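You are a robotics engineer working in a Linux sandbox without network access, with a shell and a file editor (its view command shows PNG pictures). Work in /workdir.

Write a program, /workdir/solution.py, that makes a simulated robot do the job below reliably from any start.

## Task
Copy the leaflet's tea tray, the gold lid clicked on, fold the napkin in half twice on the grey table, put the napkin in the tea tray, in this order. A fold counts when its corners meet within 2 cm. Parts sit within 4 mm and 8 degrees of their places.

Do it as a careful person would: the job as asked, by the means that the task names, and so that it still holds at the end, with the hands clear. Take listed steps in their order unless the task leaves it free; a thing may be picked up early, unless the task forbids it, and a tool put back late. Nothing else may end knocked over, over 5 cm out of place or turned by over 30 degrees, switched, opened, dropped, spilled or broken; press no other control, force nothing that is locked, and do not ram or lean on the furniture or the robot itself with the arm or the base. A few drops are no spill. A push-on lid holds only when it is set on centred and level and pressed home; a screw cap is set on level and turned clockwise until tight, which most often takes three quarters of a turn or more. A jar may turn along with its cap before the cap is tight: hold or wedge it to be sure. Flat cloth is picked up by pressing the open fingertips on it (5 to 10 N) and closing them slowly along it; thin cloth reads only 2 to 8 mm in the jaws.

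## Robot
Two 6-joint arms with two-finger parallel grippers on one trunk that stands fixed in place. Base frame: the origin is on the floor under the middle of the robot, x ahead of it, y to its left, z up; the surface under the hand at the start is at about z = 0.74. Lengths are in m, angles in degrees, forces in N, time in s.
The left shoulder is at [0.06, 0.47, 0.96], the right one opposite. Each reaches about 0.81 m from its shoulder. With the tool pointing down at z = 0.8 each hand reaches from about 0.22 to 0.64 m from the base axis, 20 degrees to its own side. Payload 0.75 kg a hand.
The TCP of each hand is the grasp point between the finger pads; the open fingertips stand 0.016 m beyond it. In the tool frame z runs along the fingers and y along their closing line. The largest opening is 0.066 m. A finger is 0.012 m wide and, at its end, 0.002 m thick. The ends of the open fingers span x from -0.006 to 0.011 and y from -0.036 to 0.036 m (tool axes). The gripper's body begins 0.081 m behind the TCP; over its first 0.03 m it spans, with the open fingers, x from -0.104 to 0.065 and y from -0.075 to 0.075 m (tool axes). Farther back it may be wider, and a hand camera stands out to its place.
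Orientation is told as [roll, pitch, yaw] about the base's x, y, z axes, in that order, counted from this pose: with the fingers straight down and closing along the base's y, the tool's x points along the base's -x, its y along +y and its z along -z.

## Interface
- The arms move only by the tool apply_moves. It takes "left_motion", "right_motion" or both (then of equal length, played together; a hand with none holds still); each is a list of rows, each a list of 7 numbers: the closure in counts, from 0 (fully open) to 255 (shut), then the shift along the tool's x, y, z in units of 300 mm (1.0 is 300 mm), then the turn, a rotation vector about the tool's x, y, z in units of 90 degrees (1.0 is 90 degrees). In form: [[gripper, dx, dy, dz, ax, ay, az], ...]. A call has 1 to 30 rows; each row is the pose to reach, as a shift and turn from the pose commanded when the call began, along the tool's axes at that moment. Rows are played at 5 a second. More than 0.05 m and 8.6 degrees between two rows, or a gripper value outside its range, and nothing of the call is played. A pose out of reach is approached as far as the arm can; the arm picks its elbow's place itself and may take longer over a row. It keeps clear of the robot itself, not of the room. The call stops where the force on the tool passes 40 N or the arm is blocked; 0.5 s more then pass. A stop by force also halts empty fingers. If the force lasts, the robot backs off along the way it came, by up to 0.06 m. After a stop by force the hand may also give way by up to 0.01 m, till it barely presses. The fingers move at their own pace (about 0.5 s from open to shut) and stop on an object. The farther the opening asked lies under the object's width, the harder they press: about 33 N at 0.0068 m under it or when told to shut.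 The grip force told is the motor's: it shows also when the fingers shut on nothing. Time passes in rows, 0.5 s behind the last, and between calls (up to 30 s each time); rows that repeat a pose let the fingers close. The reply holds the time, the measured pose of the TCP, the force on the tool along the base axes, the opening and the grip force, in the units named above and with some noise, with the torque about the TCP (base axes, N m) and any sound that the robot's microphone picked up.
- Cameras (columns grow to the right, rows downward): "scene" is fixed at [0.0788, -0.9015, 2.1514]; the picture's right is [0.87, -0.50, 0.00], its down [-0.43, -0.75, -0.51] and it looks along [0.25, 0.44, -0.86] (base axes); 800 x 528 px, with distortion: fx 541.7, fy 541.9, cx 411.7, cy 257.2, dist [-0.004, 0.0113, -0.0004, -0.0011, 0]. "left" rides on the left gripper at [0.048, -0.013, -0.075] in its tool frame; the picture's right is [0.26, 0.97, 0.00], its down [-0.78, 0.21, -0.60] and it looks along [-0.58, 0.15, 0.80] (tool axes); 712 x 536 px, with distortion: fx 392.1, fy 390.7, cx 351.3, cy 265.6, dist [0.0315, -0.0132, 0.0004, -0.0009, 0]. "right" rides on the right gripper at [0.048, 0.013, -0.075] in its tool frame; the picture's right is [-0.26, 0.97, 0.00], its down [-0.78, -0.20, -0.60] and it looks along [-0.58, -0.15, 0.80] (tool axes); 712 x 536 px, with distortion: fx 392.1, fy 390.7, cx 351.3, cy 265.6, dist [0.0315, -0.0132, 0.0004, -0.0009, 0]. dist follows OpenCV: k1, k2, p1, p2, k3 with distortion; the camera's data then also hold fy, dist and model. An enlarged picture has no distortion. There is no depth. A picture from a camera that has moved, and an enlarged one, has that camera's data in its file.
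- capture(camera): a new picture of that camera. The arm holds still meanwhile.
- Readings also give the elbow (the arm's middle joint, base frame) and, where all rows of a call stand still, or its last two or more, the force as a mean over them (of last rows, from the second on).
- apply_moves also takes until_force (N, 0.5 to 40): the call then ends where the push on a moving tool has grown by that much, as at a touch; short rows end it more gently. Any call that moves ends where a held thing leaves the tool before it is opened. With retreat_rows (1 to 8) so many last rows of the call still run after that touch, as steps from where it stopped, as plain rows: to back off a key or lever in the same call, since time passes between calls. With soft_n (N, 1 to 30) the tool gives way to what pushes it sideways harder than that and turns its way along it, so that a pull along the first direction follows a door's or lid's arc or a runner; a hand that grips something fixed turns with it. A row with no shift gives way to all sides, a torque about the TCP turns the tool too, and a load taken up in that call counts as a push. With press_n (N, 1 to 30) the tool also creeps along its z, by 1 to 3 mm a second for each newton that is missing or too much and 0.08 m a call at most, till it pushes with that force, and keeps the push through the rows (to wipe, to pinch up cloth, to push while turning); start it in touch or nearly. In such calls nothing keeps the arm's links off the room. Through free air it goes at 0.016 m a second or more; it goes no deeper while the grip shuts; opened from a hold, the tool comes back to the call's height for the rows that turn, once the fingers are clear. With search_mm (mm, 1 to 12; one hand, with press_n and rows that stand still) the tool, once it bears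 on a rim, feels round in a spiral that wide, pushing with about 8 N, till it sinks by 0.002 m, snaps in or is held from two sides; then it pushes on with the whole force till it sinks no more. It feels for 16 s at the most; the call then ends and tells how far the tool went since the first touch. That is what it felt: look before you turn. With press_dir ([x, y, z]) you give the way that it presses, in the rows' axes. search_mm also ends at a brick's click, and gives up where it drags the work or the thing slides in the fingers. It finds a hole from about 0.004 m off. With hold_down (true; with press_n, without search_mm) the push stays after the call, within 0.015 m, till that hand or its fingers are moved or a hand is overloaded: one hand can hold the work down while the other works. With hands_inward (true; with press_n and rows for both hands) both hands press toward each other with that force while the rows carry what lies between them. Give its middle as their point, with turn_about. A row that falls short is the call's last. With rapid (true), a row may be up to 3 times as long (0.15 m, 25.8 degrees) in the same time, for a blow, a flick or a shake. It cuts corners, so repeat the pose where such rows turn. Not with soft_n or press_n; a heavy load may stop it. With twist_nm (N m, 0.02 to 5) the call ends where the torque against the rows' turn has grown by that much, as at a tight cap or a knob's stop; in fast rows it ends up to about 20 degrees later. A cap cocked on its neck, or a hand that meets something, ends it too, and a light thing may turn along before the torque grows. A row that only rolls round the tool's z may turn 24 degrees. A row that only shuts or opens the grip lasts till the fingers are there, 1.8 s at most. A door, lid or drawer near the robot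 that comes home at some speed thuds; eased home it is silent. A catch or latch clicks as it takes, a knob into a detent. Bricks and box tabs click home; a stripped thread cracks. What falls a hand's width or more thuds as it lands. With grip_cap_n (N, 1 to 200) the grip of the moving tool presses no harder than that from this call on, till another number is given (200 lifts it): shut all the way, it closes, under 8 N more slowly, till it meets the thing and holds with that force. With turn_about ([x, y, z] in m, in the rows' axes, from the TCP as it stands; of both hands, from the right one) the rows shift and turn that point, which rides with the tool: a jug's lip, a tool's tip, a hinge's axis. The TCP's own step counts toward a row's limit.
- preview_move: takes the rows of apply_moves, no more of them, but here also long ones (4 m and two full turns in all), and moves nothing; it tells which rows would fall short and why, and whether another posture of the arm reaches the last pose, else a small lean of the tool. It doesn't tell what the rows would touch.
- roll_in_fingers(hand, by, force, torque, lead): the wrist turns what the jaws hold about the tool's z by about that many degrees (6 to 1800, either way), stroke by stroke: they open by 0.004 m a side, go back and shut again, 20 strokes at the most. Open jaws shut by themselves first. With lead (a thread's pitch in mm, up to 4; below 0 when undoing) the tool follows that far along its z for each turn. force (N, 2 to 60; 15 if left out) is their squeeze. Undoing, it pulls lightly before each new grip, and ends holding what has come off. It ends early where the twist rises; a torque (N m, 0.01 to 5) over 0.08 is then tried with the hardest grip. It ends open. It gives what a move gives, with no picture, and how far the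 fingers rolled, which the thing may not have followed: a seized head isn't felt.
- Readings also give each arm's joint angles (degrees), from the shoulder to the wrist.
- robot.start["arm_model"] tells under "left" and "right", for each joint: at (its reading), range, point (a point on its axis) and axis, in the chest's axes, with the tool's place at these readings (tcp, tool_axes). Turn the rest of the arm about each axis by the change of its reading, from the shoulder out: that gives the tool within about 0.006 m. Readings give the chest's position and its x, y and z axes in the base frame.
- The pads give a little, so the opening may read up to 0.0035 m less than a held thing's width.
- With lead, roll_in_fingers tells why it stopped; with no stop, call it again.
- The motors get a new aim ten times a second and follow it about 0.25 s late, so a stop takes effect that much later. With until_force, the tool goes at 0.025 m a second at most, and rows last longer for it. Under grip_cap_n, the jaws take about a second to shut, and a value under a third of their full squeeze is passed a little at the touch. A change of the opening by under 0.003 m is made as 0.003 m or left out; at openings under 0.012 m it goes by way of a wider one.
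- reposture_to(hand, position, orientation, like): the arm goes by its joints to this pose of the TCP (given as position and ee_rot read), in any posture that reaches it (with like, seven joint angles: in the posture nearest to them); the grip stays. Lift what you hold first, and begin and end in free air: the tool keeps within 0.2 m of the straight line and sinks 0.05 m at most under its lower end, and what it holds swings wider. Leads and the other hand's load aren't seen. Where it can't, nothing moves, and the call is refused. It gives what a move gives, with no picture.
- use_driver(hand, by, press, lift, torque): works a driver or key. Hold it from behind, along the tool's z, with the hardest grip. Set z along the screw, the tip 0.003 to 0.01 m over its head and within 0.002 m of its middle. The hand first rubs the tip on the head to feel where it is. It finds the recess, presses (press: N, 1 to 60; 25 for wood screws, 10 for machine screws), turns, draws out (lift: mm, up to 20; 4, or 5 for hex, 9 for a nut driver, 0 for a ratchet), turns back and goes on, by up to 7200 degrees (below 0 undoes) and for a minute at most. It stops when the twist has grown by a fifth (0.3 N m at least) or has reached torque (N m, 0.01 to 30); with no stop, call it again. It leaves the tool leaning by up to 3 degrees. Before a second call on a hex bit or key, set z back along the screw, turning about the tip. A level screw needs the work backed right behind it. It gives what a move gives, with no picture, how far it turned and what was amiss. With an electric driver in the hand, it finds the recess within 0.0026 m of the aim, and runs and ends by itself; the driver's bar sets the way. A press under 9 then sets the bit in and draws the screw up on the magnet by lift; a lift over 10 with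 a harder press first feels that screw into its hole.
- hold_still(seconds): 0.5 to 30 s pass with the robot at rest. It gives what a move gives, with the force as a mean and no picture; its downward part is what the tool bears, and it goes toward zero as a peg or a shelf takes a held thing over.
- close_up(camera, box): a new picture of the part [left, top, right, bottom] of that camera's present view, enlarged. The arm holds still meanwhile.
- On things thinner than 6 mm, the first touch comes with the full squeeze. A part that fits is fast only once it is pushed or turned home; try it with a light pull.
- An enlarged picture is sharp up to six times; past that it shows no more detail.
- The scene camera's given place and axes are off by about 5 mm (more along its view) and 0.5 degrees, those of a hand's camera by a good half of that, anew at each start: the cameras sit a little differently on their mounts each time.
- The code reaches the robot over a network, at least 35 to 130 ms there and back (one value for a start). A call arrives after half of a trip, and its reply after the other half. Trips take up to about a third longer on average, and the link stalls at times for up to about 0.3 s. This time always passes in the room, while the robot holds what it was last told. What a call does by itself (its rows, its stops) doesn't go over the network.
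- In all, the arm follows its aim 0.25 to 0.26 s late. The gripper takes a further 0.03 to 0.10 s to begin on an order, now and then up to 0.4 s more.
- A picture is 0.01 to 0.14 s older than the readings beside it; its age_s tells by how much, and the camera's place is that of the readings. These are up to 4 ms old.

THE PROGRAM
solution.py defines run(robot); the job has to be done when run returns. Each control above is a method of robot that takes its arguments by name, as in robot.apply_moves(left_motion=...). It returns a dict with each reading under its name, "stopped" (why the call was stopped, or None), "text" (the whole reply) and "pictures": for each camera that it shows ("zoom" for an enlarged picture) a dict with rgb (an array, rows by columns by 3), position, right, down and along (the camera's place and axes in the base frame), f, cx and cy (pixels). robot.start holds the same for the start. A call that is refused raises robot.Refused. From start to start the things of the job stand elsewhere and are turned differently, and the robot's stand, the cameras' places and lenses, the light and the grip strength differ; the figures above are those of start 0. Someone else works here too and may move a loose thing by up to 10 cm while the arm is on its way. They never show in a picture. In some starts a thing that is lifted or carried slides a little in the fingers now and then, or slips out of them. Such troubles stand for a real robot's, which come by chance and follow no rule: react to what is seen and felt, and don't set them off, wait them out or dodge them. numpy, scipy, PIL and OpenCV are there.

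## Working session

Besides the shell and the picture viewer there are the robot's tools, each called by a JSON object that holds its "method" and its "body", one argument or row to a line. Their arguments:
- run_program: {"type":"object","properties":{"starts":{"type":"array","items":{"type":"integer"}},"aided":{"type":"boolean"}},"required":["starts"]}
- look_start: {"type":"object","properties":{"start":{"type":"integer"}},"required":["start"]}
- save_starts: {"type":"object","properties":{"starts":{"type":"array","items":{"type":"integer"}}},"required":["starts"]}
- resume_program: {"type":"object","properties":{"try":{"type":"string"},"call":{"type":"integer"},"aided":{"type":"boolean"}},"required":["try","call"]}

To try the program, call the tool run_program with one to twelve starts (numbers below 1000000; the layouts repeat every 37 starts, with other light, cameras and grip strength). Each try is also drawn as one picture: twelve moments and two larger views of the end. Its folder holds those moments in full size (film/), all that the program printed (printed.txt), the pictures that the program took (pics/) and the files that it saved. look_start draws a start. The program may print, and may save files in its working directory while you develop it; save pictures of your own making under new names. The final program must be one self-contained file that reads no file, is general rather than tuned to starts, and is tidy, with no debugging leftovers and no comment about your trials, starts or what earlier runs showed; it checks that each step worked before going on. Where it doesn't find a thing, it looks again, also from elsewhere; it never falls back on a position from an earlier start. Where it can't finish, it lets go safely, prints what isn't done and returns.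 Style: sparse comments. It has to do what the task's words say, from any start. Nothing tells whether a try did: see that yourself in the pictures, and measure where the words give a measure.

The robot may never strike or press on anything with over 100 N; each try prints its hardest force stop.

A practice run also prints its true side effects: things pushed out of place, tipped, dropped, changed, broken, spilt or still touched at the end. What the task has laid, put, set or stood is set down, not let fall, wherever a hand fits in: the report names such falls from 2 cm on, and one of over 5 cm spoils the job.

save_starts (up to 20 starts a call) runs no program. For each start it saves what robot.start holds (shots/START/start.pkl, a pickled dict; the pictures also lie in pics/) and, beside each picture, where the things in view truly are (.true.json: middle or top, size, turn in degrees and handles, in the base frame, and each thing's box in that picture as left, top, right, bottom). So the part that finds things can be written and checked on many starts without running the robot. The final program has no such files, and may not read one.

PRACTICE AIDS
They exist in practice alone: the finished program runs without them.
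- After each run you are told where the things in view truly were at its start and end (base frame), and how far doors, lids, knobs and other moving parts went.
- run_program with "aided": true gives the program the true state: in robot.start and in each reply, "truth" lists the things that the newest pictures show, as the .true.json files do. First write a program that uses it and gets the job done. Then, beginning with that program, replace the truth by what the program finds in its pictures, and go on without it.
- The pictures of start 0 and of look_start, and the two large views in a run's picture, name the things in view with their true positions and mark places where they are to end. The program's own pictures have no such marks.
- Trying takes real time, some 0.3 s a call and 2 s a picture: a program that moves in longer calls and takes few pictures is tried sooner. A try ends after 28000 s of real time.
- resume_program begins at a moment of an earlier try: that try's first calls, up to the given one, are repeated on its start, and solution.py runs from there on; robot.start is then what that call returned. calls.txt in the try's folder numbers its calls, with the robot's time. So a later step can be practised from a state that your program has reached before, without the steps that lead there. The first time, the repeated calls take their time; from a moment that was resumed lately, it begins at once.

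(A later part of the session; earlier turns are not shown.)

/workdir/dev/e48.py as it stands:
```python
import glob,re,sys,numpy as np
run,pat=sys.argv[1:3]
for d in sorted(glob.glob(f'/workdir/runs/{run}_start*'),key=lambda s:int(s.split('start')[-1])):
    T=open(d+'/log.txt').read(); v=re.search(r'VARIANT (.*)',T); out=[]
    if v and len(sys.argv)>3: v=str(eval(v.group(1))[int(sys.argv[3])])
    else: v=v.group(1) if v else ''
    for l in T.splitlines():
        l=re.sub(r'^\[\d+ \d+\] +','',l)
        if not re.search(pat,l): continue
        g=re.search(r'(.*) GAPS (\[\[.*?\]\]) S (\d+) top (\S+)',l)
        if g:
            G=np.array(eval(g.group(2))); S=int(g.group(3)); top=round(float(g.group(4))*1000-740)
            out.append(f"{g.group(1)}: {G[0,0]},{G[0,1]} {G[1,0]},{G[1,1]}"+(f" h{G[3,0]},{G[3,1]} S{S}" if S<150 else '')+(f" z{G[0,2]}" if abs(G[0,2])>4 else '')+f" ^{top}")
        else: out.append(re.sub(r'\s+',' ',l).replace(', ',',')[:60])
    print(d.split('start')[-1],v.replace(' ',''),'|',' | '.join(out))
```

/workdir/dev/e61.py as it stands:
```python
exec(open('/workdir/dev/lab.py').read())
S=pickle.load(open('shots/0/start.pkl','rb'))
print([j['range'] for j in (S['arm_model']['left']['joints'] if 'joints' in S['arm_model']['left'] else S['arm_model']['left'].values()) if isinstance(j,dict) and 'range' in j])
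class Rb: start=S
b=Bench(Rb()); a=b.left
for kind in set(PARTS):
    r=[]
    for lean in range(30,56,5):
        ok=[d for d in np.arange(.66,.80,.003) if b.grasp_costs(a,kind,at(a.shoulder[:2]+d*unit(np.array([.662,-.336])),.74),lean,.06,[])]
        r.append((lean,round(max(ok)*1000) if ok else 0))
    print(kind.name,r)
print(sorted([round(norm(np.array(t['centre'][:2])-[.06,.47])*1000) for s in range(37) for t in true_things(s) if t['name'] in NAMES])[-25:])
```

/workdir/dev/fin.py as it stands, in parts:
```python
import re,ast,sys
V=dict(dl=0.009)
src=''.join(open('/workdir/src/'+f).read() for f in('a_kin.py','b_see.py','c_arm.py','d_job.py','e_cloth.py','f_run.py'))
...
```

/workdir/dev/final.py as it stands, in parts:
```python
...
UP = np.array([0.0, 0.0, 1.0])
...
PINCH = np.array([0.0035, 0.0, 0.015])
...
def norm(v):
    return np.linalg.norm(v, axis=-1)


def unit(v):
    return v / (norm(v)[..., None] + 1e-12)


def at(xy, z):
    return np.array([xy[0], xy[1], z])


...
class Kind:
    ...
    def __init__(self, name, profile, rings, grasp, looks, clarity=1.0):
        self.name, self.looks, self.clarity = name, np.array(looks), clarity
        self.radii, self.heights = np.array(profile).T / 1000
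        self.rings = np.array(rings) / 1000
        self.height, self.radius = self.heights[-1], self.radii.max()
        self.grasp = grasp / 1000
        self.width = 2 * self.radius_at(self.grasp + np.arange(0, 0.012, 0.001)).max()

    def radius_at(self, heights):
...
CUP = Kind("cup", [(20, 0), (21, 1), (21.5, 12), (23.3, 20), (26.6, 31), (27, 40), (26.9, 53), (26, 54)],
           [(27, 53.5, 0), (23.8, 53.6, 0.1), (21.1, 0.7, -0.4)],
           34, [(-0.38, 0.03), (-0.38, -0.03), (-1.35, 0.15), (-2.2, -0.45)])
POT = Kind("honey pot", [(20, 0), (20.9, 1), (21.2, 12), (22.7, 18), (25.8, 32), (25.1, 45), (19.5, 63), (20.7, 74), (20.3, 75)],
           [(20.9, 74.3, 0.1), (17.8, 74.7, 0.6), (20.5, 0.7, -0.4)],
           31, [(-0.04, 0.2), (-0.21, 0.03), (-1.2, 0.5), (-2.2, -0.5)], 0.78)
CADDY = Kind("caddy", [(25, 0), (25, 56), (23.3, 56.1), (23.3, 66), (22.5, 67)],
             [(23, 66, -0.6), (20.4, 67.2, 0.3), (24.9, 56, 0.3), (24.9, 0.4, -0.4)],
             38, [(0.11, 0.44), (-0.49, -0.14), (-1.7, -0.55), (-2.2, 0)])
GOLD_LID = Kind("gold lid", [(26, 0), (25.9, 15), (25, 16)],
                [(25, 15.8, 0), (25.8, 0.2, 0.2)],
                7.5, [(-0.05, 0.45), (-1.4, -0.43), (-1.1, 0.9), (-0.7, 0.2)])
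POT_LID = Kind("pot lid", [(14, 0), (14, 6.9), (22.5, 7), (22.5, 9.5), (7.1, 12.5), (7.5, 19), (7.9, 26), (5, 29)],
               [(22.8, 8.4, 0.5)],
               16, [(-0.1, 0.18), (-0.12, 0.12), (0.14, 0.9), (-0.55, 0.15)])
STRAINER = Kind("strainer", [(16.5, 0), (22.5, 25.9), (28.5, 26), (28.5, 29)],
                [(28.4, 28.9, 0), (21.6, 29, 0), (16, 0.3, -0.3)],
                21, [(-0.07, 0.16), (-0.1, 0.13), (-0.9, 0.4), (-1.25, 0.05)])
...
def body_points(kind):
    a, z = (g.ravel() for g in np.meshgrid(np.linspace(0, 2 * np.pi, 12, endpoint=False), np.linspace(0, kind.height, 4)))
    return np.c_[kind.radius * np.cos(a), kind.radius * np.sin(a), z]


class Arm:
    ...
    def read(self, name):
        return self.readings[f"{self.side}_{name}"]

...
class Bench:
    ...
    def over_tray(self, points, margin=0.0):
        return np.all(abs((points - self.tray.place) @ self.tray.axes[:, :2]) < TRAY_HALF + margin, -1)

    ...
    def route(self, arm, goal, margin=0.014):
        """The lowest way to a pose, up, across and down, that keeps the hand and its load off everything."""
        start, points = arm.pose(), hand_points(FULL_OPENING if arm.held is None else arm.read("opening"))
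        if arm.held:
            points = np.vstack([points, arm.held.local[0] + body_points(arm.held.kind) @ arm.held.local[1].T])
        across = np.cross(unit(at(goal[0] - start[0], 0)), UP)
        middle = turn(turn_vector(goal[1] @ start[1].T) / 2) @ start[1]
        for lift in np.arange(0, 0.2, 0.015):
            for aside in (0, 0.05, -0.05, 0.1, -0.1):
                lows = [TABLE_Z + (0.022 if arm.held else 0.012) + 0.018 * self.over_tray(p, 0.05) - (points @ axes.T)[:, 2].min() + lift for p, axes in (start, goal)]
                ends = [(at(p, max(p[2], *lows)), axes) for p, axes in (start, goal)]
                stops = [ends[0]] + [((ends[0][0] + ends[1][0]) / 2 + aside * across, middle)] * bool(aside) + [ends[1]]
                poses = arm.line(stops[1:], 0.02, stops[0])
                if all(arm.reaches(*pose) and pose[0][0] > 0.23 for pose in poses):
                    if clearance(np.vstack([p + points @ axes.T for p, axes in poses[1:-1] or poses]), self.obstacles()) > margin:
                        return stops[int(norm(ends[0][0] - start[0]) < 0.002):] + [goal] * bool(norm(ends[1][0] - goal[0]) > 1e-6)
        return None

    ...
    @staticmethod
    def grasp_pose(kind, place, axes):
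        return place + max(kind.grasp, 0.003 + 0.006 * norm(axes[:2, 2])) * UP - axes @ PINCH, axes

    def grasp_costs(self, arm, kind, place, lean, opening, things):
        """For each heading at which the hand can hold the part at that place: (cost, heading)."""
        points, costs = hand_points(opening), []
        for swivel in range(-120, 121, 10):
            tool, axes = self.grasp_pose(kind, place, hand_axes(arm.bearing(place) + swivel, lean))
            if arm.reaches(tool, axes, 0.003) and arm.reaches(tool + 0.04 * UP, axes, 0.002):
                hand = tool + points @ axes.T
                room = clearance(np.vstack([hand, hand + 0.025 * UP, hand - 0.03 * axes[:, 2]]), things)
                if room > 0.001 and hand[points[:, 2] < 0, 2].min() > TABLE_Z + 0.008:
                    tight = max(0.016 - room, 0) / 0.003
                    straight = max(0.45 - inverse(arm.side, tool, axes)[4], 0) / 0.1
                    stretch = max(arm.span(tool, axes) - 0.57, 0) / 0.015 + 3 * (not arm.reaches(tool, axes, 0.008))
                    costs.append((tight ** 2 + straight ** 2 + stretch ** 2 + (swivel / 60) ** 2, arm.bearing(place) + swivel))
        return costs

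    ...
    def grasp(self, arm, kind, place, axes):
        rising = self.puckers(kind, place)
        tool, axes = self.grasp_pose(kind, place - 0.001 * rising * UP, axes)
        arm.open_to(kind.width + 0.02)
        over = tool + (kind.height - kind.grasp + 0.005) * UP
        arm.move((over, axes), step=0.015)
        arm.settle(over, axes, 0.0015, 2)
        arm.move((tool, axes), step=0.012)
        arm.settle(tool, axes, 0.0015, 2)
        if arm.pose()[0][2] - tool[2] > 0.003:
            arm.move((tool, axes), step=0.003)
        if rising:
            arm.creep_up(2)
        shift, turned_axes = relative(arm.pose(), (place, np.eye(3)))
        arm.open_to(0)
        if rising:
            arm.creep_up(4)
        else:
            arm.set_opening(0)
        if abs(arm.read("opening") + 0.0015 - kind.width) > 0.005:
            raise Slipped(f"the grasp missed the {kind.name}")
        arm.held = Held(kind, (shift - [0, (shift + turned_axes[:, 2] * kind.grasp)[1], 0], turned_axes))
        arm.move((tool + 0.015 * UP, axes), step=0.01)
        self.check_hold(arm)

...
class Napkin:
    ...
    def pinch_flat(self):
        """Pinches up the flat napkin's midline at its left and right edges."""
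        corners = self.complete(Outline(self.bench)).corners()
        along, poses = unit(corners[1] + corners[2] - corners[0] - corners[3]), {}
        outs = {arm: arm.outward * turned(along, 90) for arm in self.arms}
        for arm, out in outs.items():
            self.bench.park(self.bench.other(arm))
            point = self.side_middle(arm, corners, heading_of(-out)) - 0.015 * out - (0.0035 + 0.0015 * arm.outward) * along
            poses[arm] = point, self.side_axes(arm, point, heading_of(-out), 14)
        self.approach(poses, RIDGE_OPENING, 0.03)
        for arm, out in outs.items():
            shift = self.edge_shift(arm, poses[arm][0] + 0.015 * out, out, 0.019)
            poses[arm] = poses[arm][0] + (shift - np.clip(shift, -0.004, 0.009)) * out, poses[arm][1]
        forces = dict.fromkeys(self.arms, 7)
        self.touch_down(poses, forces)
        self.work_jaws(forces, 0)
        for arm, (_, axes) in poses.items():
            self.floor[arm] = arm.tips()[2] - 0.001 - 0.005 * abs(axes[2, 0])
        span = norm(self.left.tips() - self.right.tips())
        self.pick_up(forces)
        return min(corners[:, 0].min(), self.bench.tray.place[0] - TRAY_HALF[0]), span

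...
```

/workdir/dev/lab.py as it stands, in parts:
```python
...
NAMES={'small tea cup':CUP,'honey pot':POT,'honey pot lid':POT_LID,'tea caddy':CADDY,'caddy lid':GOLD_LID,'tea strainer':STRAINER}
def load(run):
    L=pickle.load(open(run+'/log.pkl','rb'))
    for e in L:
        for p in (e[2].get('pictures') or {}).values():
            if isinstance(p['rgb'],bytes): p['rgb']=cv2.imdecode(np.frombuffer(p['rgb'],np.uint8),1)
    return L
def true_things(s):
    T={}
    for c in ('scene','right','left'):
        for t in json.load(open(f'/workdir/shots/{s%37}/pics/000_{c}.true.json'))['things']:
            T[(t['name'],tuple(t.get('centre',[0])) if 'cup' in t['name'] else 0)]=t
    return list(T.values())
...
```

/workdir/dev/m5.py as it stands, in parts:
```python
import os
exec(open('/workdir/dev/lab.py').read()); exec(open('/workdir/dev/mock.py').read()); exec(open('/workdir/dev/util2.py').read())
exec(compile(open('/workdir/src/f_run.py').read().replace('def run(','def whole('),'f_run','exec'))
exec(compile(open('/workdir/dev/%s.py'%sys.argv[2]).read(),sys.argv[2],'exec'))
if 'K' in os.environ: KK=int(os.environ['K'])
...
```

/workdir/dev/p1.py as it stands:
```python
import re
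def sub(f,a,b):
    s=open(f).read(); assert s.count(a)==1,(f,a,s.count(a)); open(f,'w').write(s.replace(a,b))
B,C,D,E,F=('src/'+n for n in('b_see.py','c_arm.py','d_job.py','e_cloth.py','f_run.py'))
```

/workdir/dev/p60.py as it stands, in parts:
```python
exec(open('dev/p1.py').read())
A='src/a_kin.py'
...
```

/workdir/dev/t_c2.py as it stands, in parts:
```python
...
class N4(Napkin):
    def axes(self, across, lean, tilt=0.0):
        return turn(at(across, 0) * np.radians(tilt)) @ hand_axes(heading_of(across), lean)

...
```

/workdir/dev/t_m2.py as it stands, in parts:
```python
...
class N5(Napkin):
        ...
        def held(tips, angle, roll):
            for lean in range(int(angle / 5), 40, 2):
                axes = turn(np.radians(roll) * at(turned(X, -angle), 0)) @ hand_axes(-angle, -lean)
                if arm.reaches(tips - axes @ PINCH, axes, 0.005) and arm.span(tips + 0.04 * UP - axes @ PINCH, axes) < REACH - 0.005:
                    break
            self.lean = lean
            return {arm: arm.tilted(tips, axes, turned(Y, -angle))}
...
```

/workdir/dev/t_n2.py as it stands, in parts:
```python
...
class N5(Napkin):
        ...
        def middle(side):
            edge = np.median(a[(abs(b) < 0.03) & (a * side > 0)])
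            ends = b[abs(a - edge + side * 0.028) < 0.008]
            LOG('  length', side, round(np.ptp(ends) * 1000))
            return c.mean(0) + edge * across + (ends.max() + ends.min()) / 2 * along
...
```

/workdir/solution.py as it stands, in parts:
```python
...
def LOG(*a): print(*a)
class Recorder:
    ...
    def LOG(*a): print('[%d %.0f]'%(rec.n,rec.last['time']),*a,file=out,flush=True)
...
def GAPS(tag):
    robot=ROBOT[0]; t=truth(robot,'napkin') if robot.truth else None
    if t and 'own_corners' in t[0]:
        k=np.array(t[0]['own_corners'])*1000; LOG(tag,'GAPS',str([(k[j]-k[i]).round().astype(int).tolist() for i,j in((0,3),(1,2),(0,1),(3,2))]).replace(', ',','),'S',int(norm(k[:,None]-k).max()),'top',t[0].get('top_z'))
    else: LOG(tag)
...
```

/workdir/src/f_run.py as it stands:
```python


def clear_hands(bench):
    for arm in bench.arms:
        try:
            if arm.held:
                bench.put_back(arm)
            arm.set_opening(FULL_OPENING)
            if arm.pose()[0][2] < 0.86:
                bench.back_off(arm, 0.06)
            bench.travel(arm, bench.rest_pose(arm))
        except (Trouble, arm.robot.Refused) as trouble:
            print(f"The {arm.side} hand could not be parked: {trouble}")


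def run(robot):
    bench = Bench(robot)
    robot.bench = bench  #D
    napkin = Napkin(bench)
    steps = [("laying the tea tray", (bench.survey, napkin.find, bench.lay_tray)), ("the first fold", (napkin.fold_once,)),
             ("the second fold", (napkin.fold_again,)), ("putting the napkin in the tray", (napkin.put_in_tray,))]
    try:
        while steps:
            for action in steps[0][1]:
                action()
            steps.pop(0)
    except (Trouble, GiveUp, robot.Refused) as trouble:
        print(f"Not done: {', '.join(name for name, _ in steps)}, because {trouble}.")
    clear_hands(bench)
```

```bash
cd /workdir; cat > dev/p61.py <<'EOF'
exec(open('dev/p1.py').read())
sub(E,"- 0.015 * out - (0.0035 + 0.0015 * arm.outward) * along","- 0.015 * out")
sub(D,'''    def grasp_pose(kind, place, axes):
        return place + max(kind.grasp, 0.003 + 0.006 * norm(axes[:2, 2])) * UP - axes @ PINCH, axes''','''    def grasp_pose(arm, kind, place, axes):
        """At the end of the arm's reach, the fingers take the part a little short of its middle."""
        out = at(place - arm.shoulder, 0)
        short = np.clip(norm(out) - 0.723 - 0.35 * kind.grasp, 0, 0.014)
        return place - short * unit(out) + max(kind.grasp, 0.003 + 0.006 * norm(axes[:2, 2])) * UP - axes @ PINCH, axes''')
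s=open(D).read().replace("self.grasp_pose(kind,","self.grasp_pose(arm, kind,"); open(D,'w').write(s)
sub(D,'- kind.width) > 0.005:','- kind.width) > 0.008:')
sub(D,'''        if arm.held:
            points = np.vstack([points, arm.held.local[0] + body_points(arm.held.kind) @ arm.held.local[1].T])
''','''        room = 0.012
        if arm.held:
            points = np.vstack([points, arm.held.local[0] + body_points(arm.held.kind) @ arm.held.local[1].T])
            room = arm.held.kind.room_to_slide
''')
sub(D,"TABLE_Z + (0.022 if arm.held else 0.012) + 0.018 * self.over_tray(p, 0.05)","TABLE_Z + max(room, (0.04 if arm.held else 0.03) * self.over_tray(p, 0.05))")
sub(B,"        self.grasp = grasp / 1000\n","        self.grasp = grasp / 1000\n        self.room_to_slide = max(0.022, self.height - self.grasp - 0.009)\n")
EOF
python dev/p61.py; python dev/e61.py | head -7; sed -i 's/dl=0.009/dl=0.0085/' dev/fin.py; python dev/fin.py dev/final.py; cat > dev/m6.py <<'EOF'
src=open('/workdir/dev/m5.py').read().replace("exec(compile(open('/workdir/dev/%s.py'%sys.argv[2]).read(),sys.argv[2],'exec'))","exec(compile(open('/workdir/dev/final.py').read(),'final','exec')); main=run")
exec(src)
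EOF
sed -n 1,30p dev/mock.py | cut -c1-200; (Q=1 python dev/m6.py 18 > dev/o1.txt 2>&1 &) ; sleep 1
```

```text
[]
cup [(30, 696), (35, 708), (40, 720), (45, 732), (50, 753), (55, 759)]
gold lid [(30, 687), (35, 702), (40, 711), (45, 720), (50, 741), (55, 0)]
honey pot [(30, 696), (35, 708), (40, 720), (45, 729), (50, 753), (55, 753)]
caddy [(30, 696), (35, 711), (40, 723), (45, 732), (50, 756), (55, 759)]
pot lid [(30, 690), (35, 705), (40, 714), (45, 726), (50, 744), (55, 747)]
strainer [(30, 693), (35, 705), (40, 717), (45, 726), (50, 747), (55, 750)]
1806 lines, longest 168
class Mock:
    class Refused(Exception): pass
    COL={CUP:((165,205,180),(70,88,78)),POT:((225,225,220),(75,72,68)),CADDY:((170,50,45),(62,51,38)),GOLD_LID:((150,120,45),(180,145,62)),POT_LID:((225,225,222),(232,232,230)),STRAINER:((172,168,170)
    def __init__(s,n,hook=None):
        d=pickle.load(open(f'/workdir/shots/{n}/start.pkl','rb')); s.rng=np.random.default_rng(n); s.t=0; s.hook=hook; s.n=0
        s.start=d; s.arm={h:Arm(s,d,h) for h in('left','right')}; s.q={h:a.joints() for h,a in s.arm.items()}; s.cmd={h:forward(h,q+joint_slack(q)[0]) for h,q in s.q.items()}
        s.bias={h:s.rng.normal(size=6)*np.radians([.3,.3,.3,1.5,1.5,1.5]) for h in s.q}; s.op={h:.066 for h in s.q}; s.held={h:None for h in s.q}; s.parts=[]
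        for t in true_things(n):
            if t['name'] in NAMES: s.parts.append([NAMES[t['name']],at(t['centre'],.74),np.eye(3)])
            if t['name']=='napkin': s.nap=np.array(t['corners'])
            if t['name']=='grey table': s.table=np.array(t['top']); s.tray=at(s.table[:2]+[-.145,-.345],.74)
        if len(s.parts)<7: s.parts.append([next(k for k in PARTS if sum(p[0] is k for p in s.parts)<PARTS.count(k)),np.array([.55,.42,.74]),np.eye(3)])
        s.truth=[dict(name='napkin',corners=s.nap.tolist())]
        s.start=dict(s.reply(),pictures={h:s.pic(h) for h in s.q},truth=s.truth)
    def tool(s,h): return forward(h,s.q[h]+s.bias[h])
    def reply(s,stopped=None):
        r=dict(stopped=stopped,text='',time=s.t)
        for h,q in s.q.items():
            p,R=forward(h,q); r.update({h+'_position':p.round(4).tolist(),h+'_ee_rot':Rotation.from_matrix(R@DOWN_AXES).as_euler('xyz',degrees=True).round(1).tolist(),h+'_opening':s.op[h],h+'_finger_f
        return r
    def floor(s,P):
        k,p,R=P; z=.74; o=p[:2]-s.tray[:2]
        if np.all(abs(o)<TRAY_HALF):
            z=.746 if (np.all(o>BASIN[0]) and np.all(o<BASIN[1])) or min(norm(SOCKETS[:,:2]-o))<.003 else .758
        for Q in s.parts:
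            if Q is not P and norm((Q[1]-p)[:2])<.02 and Q[1][2]<p[2]: z=max(z,Q[1][2]+{STRAINER:.028,POT_LID:.068,GOLD_LID:.056}.get(k,.05))
        return z-(body_points(k)@R.T)[:,2].min()
    def go(s,h,pose):
        if s.arm[h].span(*pose)>.6065: print('MOCK out of reach',h,s.n)
        a=inverse(h,*pose); sag,band=joint_slack(s.q[h]); s.q[h]=np.clip(s.q[h],a-sag-band,a-sag+band); s.cmd[h]=pose
```

```bash
cd /workdir; cat dev/o1.txt | tail; ls dev/old dev/*.md *.md 2>/dev/null; ls -tr dev/t_*.py dev/t[0-9]*.py 2>/dev/null | tr '\n' ' '; echo; grep -il "classic\|corner fold\|two corners" dev/*.py dev/old/*/* dev/old/*.py 2>/dev/null | head; ls -d runs/* | sed 's/_start.*//' | uniq -c | tr '\n' ' ' | sed 's/runs\///g; s/  */ /g'; cat shots/12/pics/000_scene.true.json | python -c "
import json,sys
for t in json.load(sys.stdin)['things']:
    if 'table' in t['name'] or 'leaflet' in t['name']: print(t)"
```

```text
Traceback (most recent call last):
  File "/workdir/dev/m6.py", line 2, in <module>
    exec(src)
    ~~~~^^^^^
  File "<string>", line 6, in <module>
  File "<string>", line 14, in __init__
  File "<string>", line 93, in pic
IndexError: index 1 is out of bounds for axis 0 with size 1
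dev/old:
a_kin.py
b_see.py
c_arm.py
d_job.py
e_cloth.py
src_0045
src_0115
src_0135
src_0228
src_0320
src_1435
dev/t_ctl.py dev/t_cl.py dev/t_data.py dev/t_tray.py dev/t_pinch.py dev/t_fold.py dev/t_mid.py dev/t_e.py dev/t_u.py dev/t_m.py dev/t_m1.py dev/t_n.py dev/t_p.py dev/t_q.py dev/t_r.py dev/t_s.py dev/t_t.py dev/t_v.py dev/t_w.py dev/t_x.py dev/t_y.py dev/t_z.py dev/t_a2.py dev/t_b2.py dev/t_c2.py dev/t_d2.py dev/t_e2.py dev/t_f2.py dev/t_g2.py dev/t_h2.py dev/t_i2.py dev/t_j2.py dev/t_k2.py dev/t_l2.py dev/t_m2.py dev/t_n2.py dev/t_g.py dev/t_c55.py dev/t_all.py dev/t_c.py 
dev/old/e_cloth.py
 1 002 1 004 1 005 2 006 2 007 2 008 8 009 4 010 3 011 4 012 4 013 4 014 7 016 8 017 8 018 8 019 8 020 8 021 10 022 8 023 8 024 10 025 10 026 10 027 10 028 10 029 10 030 10 031 10 032 10 033 10 034 10 035 12 037 12 038 12 039 12 040 12 041 12 042 12 043 12 044 12 045 12 046 12 047 4 048 4 049 12 050 12 051 12 052 12 053 12 054 12 055 12 056 12 057 {'name': 'grey table', 'top': [0.585, 0.06, 0.74], 'size': [1.18, 0.68], 'yaw': -90.0}
```

```bash
cd /workdir; grep -n -i -B2 -A48 "two corners\|classic\|corner fold" dev/old/e_cloth.py | cut -c1-190 | head -110; for r in 009 010 011 012 013 014 016 017; do for d in runs/${r}_*; do echo $d $(grep -h "GAPS\|VARIANT" $d/log.txt 2>/dev/null | cut -d']' -f2- | tr -d ' ' | cut -c1-90 | tail -3 | tr '\n' '|'); done | head -3; done | cut -c1-280
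```

```text
158-
159-    def side_corners(self, arm, corners, along):
160:        """The two corners on the hand's side, as that hand sees them from close by."""
161-        expected, heading = corners[2:] if arm is self.left else corners[:2], heading_of(along) - 90 * arm.outward
162-        outline, found = self.look_at(arm, expected, heading, Outline(self.bench.tray)), []
163-        for corner in expected:
164-            seen = outline.corner_near(corner, corners.mean(0))
165-            if seen is None:
166-                seen = self.look_at(arm, [corner], heading, Outline(self.bench.tray)).corner_near(corner, corners.mean(0))
167-            if seen is None or norm(seen - corner) > 0.025:
168-                raise Trouble("the napkin is not where it was")
169-            found.append(seen)
170-        LOG('  corners', arm.side, ((found - expected) * 1000).round().tolist())
171-        return np.array(found)
172-
173-    def pinch_midline(self, corners):
174-        along, poses = unit(corners[1] + corners[2] - corners[0] - corners[3]), {}
175-        for arm in self.arms:
176-            self.bench.park(arm)
177-        for arm in self.arms:
178-            point = self.side_corners(arm, corners, along).mean(0) - 0.015 * arm.outward * turned(along, 90)
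179-            poses[arm] = point, self.side_axes(arm, point, along, 14)
180-        self.approach(poses, 0.053, 0.03)
181-        forces = dict.fromkeys(self.arms, 7)
182-        self.touch_down(poses, forces)
183-        self.work_jaws(forces, 0)
184-        for arm, (_, axes) in poses.items():
185-            self.floor[arm] = arm.tips()[2] - 0.001 - 0.005 * abs(axes[2, 0])
186-        LOG('PINCH 1', [(arm.read('opening'), round(self.floor[arm], 4)) for arm in self.arms])
187-        return poses
188-
189-    def fold_once(self, poses, crease, y):
190-        """Lifts the napkin by its midline till both halves hang, and lays them down away from the robot."""
191-        half = norm(self.left.tips() - self.right.tips()) / 2
192-        self.lift(self.arms, 0.02)
193-        glide([{arm: arm.tilted(at(arm.tips(), TABLE_Z + 0.187), poses[arm][1], X) for arm in self.arms}], 0.012)
194-
195-        def pose(ahead, height, tilt=0.0):
196-            return {arm: arm.tilted(np.array([crease - 0.215 + ahead, y + arm.outward * half, self.floor[arm] + height]),
197-                                    about_y(np.radians(tilt)) @ hand_axes(-90 * arm.outward, 14), -X) for arm in self.arms}
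198-
199-        way = np.array([(0, 0.165), (0.085, 0.151), (0.125, 0.122), (0.17, 0.072), (0.215, 0.014)])
200-        glide([pose(0, 0.185), pose(*way[0])], 0.012)
201-        run = np.r_[0, np.cumsum(norm(np.diff(way, axis=0)))]
202-        marks = np.r_[np.linspace(0, run[-1] - 0.012, 1 + int(np.ceil((run[-1] - 0.012) / 0.04)))[1:], run[-1] - 0.003, run[-1]]
203-        stops = [pose(np.interp(s, run, way[:, 0]), np.interp(s, run, way[:, 1]), 8 * max(2 * s / run[-1] - 1, 0)) for s in marks]
204-        send({arm: arm.aims_for([arm.drawn_in(tips - axes @ PINCH, axes) for tips, axes in (stop[arm] for stop in stops)]) for arm in self.arms}, rapid=True)
205-        send({arm: [arm.aim] for arm in self.arms}, [0.018])
206-        glide([pose(0.239, 0.018, 8), pose(0.243, 0.04)], 0.008)
207-        for arm in self.arms:
208-            arm.open_to(FULL_OPENING)
runs/009_start12
runs/009_start15
runs/009_start16
runs/010_start1
runs/010_start15
runs/010_start2
runs/011_start1
runs/011_start15
runs/011_start2
runs/012_start1
runs/012_start15
runs/012_start2
runs/013_start12
runs/013_start23
runs/013_start25
runs/014_start12 layingGAPS[[-38,-17,0],[31,32,-4],[1,-50,4],[70,-1,0]]open0.18top0.83|laidGAPS[[-38,-14,0],[34,49,-1],[-18,-46,8],[54,17,7]]open0.24top0.778|endGAPS[[-39,-14,0],[35,50,-2],[-17,-46,7],[57,18,5]]open0.26top0.775|
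runs/014_start23 layingGAPS[[2,34,0],[-54,87,-9],[82,-51,9],[26,2,0]]open0.24top0.832|laidGAPS[[-15,42,0],[-35,85,0],[58,-32,0],[38,11,0]]open0.29top0.772|endGAPS[[-16,42,0],[-35,84,0],[59,-31,0],[40,11,0]]open0.31top0.773|
runs/014_start25 layingGAPS[[13,30,0],[-31,-1,0],[-17,-30,0],[-61,-61,0]]open0.22top0.826|laidGAPS[[17,-6,-5],[-24,19,1],[-30,-40,-10],[-71,-15,-4]]open0.25top0.774|endGAPS[[21,-9,-6],[-29,23,0],[-26,-52,-7],[-76,-20,-1]]open0.26top0.767|
runs/016_start123 fold1doneGAPS[[-30,-14,0],[-12,-25,-15],[-3,-332,15],[15,-343,0]]open0.58top0.76|
runs/016_start160 fold1doneGAPS[[-101,-5,0],[-97,-12,-2],[-12,-336,2],[-8,-343,0]]open0.61top0.774|fold2doneGAPS[[-26,183,1],[-73,96,-10],[36,48,12],[-11,-39,1]]open0.29top0.788|endGAPS[[-26,183,1],[-73,96,-10],[36,48,12],[-11,-39,1]]open0.29top0.788|
runs/016_start197 fold1doneGAPS[[-81,0,0],[-90,-5,-1],[4,-338,1],[-5,-343,0]]open0.56top0.759|fold2doneGAPS[[-41,125,-1],[-119,181,5],[112,-83,6],[34,-27,12]]open0.29top0.779|endGAPS[[-41,125,-1],[-119,181,5],[112,-83,6],[34,-27,12]]open0.29top0.779|
runs/017_start12 fold1doneGAPS[[154,-40,4],[21,4,-13],[56,-292,13],[-77,-248,-4]]open0.37top0.787|beforeGAPS[[154,-40,4],[21,4,-13],[56,-292,13],[-77,-248,-4]]open0.37top0.787|beforeGAPS[[149,-35,4],[46,8,0],[45,-293,0],[-58,-250,-4]]open0.39top0.786|
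runs/017_start123 fold1doneGAPS[[16,0,-10],[11,-27,-32],[24,-307,22],[19,-334,0]]open0.4top0.773|beforeGAPS[[16,0,-10],[11,-27,-32],[24,-307,22],[19,-334,0]]open0.4top0.773|beforeGAPS[[31,1,-1],[62,-53,0],[4,-279,-1],[35,-333,0]]open0.42top0.773|
runs/017_start160 beforeGAPS[[-13,-17,-20],[71,-5,-16],[-36,-295,-4],[48,-283,0]]open0.37top0.77|beforeGAPS[[22,-9,-7],[58,-35,-26],[7,-247,19],[43,-273,0]]open0.34top0.777|beforeGAPS[[28,-2,-1],[75,4,-15],[18,-275,14],[65,-269,0]]open0.36top0.772|
```

```bash
cd /workdir; python dev/e48.py 057 "FOLD 1|2 pinched|2 hang0|2 laid|FOLD 2" | grep -v "^3[56]\|^48\|^51" | cut -c1-220; python dev/e48.py 055 "FOLD 1|2 pinched|2 hang0|2 laid|FOLD 2" | cut -c1-220; python - <<'EOF'
exec(open('/workdir/dev/lab.py').read())
for s in (12,9,20,24,2): print(s,[(t['name'][:9],t['centre'][:2]) for t in true_things(s) if t['name'] in NAMES and t['centre'][1]<.47 and t['centre'][0]<.56])
EOF
grep -h "2 hang0 GAPS" runs/057_start{39,65,57}/log.txt; python dev/pk.py dev/n125.jpg 3 480 - 057_65:$(grep -h "FOLD 1\|2 pinched\|2 hang0\|2 laid\|2 down\|FOLD 2" runs/057_start65/log.txt | sed 's/\[\([0-9]*\) .*/\1/' | tr '\n' ',' | sed 's/,$//')
```

```text
31  | FOLD 1: 4,-9 5,-8 ^14 | 2 pinched: 7,-7 2,-2 ^26 | 2 hang0: 18,-2 -1,2 h-23,-4 S23 ^209 | 2 laid: 22,4 5,26 h-18,1 S33 ^46 | FOLD 2: 22,2 6,22 h-17,1 S31 ^36
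38  | FOLD 1: 6,-7 4,-6 ^14 | 2 pinched: 3,-11 2,-2 ^25 | 2 hang0: 8,-13 -21,-2 h-26,-10 S29 ^210 | 2 laid: 8,-7 -18,16 h-21,1 S24 ^52 | FOLD 2: 8,-6 -19,14 h-21,1 S23 ^42
39  | FOLD 1: 2,-9 5,-9 ^15 | 2 pinched: 0,-12 2,-4 ^25 | 2 hang0: 15,-2 -4,7 h10,-22 S42 ^206 | 2 laid: 17,-2 -6,10 h16,6 S39 ^48 | FOLD 2: 16,-2 -2,10 h10,2 S29 ^26
46  | FOLD 1: 7,-6 4,-7 ^14 | 2 pinched: 5,-7 1,-2 ^25 | 2 hang0: 11,0 -2,12 h6,-24 S40 ^205 | 2 laid: 12,4 2,21 h9,1 S24 ^44 | FOLD 2: 12,2 3,18 h10,2 S23 ^46
57  | FOLD 1: 6,-8 5,-7 ^14 | 2 pinched: 0,-5 0,-3 ^29 | 2 hang0: -5,-1 -2,0 h9,-28 S30 ^208 | 2 laid: -3,2 -13,25 h11,-2 S36 ^45 | FOLD 2: -3,3 0,23 h9,-5 S29 ^34
61  | FOLD 1: 4,-9 5,-9 ^15 | 2 pinched: 1,-9 1,-3 ^30 | 2 hang0: 13,1 -1,1 h2,-15 S22 ^206 | 2 laid: 16,5 7,38 h13,-7 S45 ^44 | FOLD 2: 17,3 9,41 h8,-6 S47 ^29
65  | FOLD 1: 5,-7 3,-6 ^14 | 2 pinched: 4,-9 1,0 ^25 | 2 hang0: 16,-7 2,2 h-18,-5 S21 ^207 | 2 laid: 18,0 5,14 h-14,2 S22 ^44 | FOLD 2: 18,0 6,16 h-14,1 S25 ^24
67  | FOLD 1: 16,-6 4,-5 ^18 | 2 pinched: 6,-6 2,-2 ^31 | 2 hang0: 12,-2 2,13 h-27,-25 S48 ^204 | 2 laid: 13,1 4,10 h-24,1 S29 ^42 | FOLD 2: 13,0 3,9 h-25,1 S29 ^34
12 (34,0.005,0) | FOLD 1: 6,-7 4,-7 ^14 | 2 pinched: 6,-8 2,-1 ^24 | 2 hang0: 18,-6 -1,1 h-23,-7 S24 ^209 | 2 laid: 21,2 -6,11 h-20,0 S21 ^44 | FOLD 2: 22,1 -5,11 h-18,-1 S22 ^28 | FOLD 2: 23,5 -6,9 h-20,2 S23 ^22 | FOLD
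49 (43,0.005,0) | FOLD 1: 13,-6 3,-7 ^16 | 2 pinched: 10,-8 2,-1 ^24 | 2 hang0: 18,-1 6,3 h-25,-12 S34 ^209 | 2 laid: 22,3 5,11 h-24,2 S30 ^48 | FOLD 2: 22,2 6,12 h-23,1 S31 ^23 | FOLD 2: 22,5 5,12 h-24,8 S29 ^20 | FOLD 
86 (52,0.005,0) | FOLD 1: 3,-10 5,-8 ^15 | 2 pinched: 4,-8 3,-2 ^20 | 2 hang0: 2,-33 -13,-1 h-15,-11 S45 ^206 | 2 laid: 3,-13 -12,9 h-10,3 S19 ^46 | FOLD 2: 2,-8 -12,6 h-10,3 S13 ^32 | FOLD 2: 4,1 -12,6 h-11,3 S13 ^33 | 
123 (34,0.005,1) | FOLD 1: 4,-7 3,-7 ^14 | 2 pinched: 5,-6 2,-4 ^39 | 2 hang0: 6,-18 -10,-2 h-9,-19 S37 ^207 | 2 laid: 8,-7 -22,23 h-6,0 S38 ^44 | FOLD 2: 5,-5 -25,13 h-9,0 S28 ^30 | FOLD 2: 4,-5 -28,12 h-11,4 S30 ^29 | 
160 (43,0.005,1) | FOLD 1: 6,-8 4,-7 ^14 | 2 pinched: 10,-4 1,-5 ^26 | 2 hang0: 18,-5 0,-3 h-10,-23 S30 z-8 ^207 | 2 laid: 18,4 4,26 h-6,-1 S28 ^45 | FOLD 2: 20,4 3,21 h-11,0 S25 ^32 | FOLD 2: 18,4 4,20 h-11,5 S21 ^35 | 
197 (52,0.005,1) | FOLD 1: 6,-8 3,-6 ^14 | 2 pinched: 8,-6 1,-2 ^20 | 2 hang0: 13,-6 -3,1 h-22,-9 S23 ^209 | 2 laid: 18,-4 1,18 h-19,3 S25 ^43 | FOLD 2: 18,-3 0,10 h-16,3 S18 ^31 | FOLD 2: 18,-1 0,10 h-15,4 S18 ^28 | FOL
234 (34,0.015,1) | FOLD 1: 15,-9 3,-6 ^19 | 2 pinched: 14,-6 1,0 ^21 | 2 hang0: 16,-3 5,6 h-27,-14 S38 ^207 | 2 laid: 17,-3 4,8 h-25,1 S29 ^45 | FOLD 2: 18,-3 5,8 h-26,1 S31 ^24 | FOLD 2: 18,0 4,8 h-24,6 S28 ^22 | FOLD 2
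271 (43,0.015,1) | FOLD 1: 3,-8 4,-7 ^14 | 2 pinched: 5,-5 3,-2 ^30 | 2 hang0: 11,-1 5,2 h16,-43 S51 ^205 | 2 laid: 17,1 -2,7 h15,-16 S40 ^40 | FOLD 2: 15,0 2,3 h15,-9 S31 ^32 | FOLD 2: 14,3 1,2 h16,-5 S30 ^32 | FOLD 2: 
308 (52,0.015,1) | FOLD 1: 14,-8 4,-6 ^14 | 2 pinched: 11,-8 3,-2 ^21 | 2 hang0: 23,0 3,0 h-23,-16 S30 ^206 | 2 laid: 24,1 0,9 h-17,-1 S24 ^43 | FOLD 2: 24,1 0,9 h-17,0 S24 ^27
345 (34,0.025,1) | FOLD 1: 3,-8 2,-8 ^15 | 2 pinched: 5,-3 -2,-2 ^38 | 2 hang0: 11,-1 -1,2 h3,-29 S35 ^204 | 2 laid: 15,5 -3,11 h3,-2 S22 ^45 | FOLD 2: 15,4 -1,13 h3,-2 S22 ^29 | FOLD 2: 14,5 -1,11 h3,-2 S19 ^24 | FOLD 2
382 (43,0.025,1) | FOLD 1: 2,-10 4,-9 ^15 | 2 pinched: 3,-10 3,-4 ^26 | 2 hang0: 11,-19 -14,-2 h-22,-11 S31 ^209 | 2 laid: 9,-5 -18,12 h-15,2 S21 ^43 | FOLD 2: 9,-5 -15,8 h-15,2 S17 ^36 | FOLD 2: 14,7 -15,8 h-16,4 S17 ^3
419 (52,0.025,1) | FOLD 1: 3,-10 5,-9 ^15 | 2 pinched: 4,-9 3,-7 ^22 | 2 hang0: 8,-17 -11,-1 h-21,-17 S36 ^207 | 2 laid: 9,-5 -9,16 h-19,3 S19 ^43 | FOLD 2: 9,-5 -10,9 h-17,1 S17 ^34 | FOLD 2: 11,-4 -11,9 h-17,5 S17 ^33 
12 [('honey pot', [0.284, 0.393]), ('caddy lid', [0.5, 0.399])]
9 [('small tea', [0.356, 0.419]), ('caddy lid', [0.389, 0.323])]
20 [('small tea', [0.508, 0.364]), ('tea caddy', [0.55, 0.453]), ('caddy lid', [0.399, 0.377])]
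24 [('small tea', [0.297, 0.348]), ('honey pot', [0.391, 0.385]), ('caddy lid', [0.498, 0.351])]
2 [('small tea', [0.468, 0.392]), ('honey pot', [0.324, 0.42]), ('tea caddy', [0.556, 0.453])]
[396 634] 2 hang0 GAPS [[15,-2,-3],[-4,7,-4],[29,-31,-6],[10,-22,-7]] S 42 top 0.946
[381 589] 2 hang0 GAPS [[16,-7,-2],[2,2,-8],[-4,-14,3],[-18,-5,-3]] S 21 top 0.947
[367 576] 2 hang0 GAPS [[-5,-1,-1],[-2,0,-6],[6,-29,3],[9,-28,-2]] S 30 top 0.948
6
```

View /workdir/dev/n125.jpg

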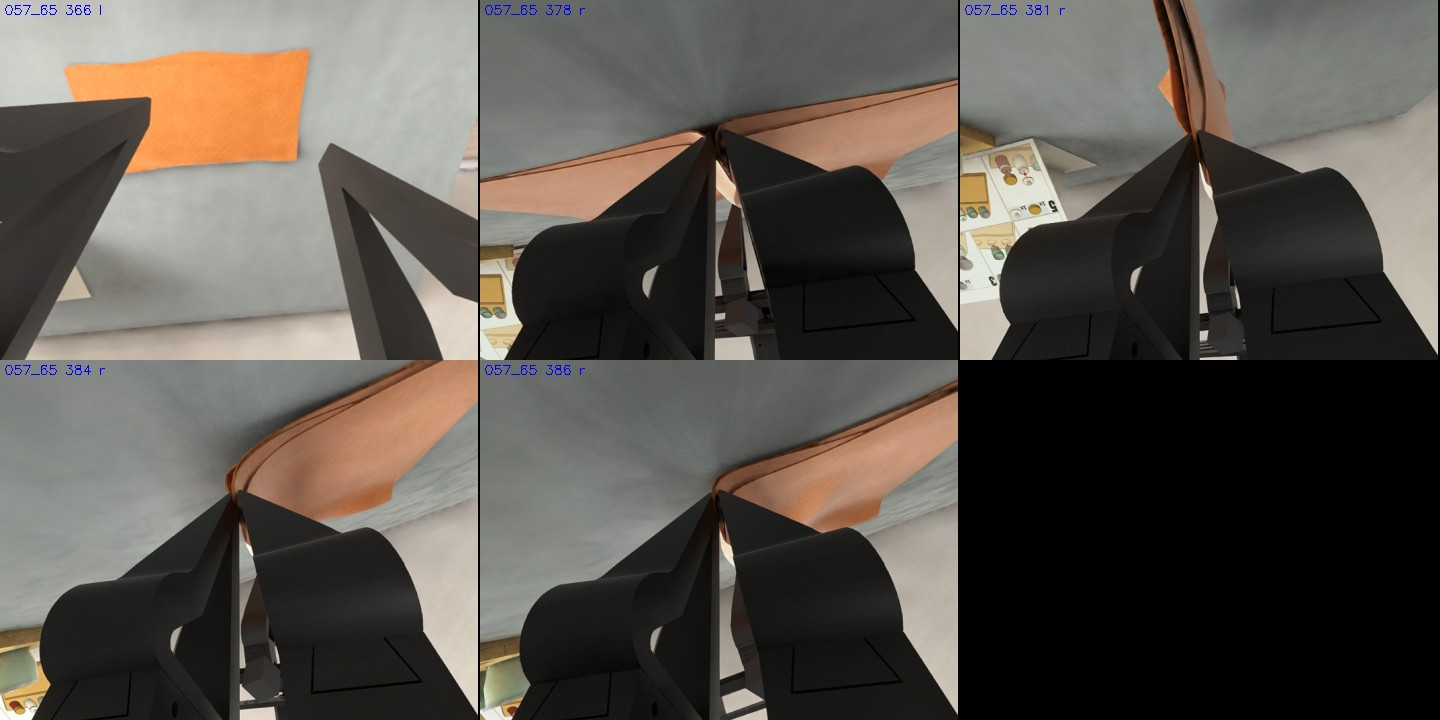

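```bash
cd /workdir; cat > dev/m6.py <<'EOF'
src=open('/workdir/dev/m5.py').read()
src=src.replace("exec(open('/workdir/dev/lab.py').read());","exec(open('/workdir/dev/lab.py').read()); exec(compile(open('/workdir/dev/final.py').read(),'final','exec')); NAMES={'small tea cup':CUP,'honey pot':POT,'honey pot lid':POT_LID,'tea caddy':CADDY,'caddy lid':GOLD_LID,'tea strainer':STRAINER};")
src=src.replace("exec(compile(open('/workdir/dev/%s.py'%sys.argv[2]).read(),sys.argv[2],'exec'))","main=run")
exec(src)
EOF
timeout 200 python dev/m6.py 18 2>&1 | tail -8 | cut -c1-400
```

```text
real 60 sim 604 calls 351 [('cup', [113.0, 35.0, 6.0]), ('cup', [113.0, 105.0, 6.0]), ('honey pot', [114.0, -35.0, 6.0]), ('pot lid', [113.0, -35.0, 75.0]), ('caddy', [113.0, -106.0, 6.0]), ('strainer', [114.0, 105.0, 34.0]), ('gold lid', [114.0, -107.0, 63.0])]
```

```bash
cd /workdir; cp dev/final.py solution.py; cp dev/final.py dev/final_058.py; grep -c "LOG\|GAPS\|#D\|open(" solution.py
```

```text
0
```

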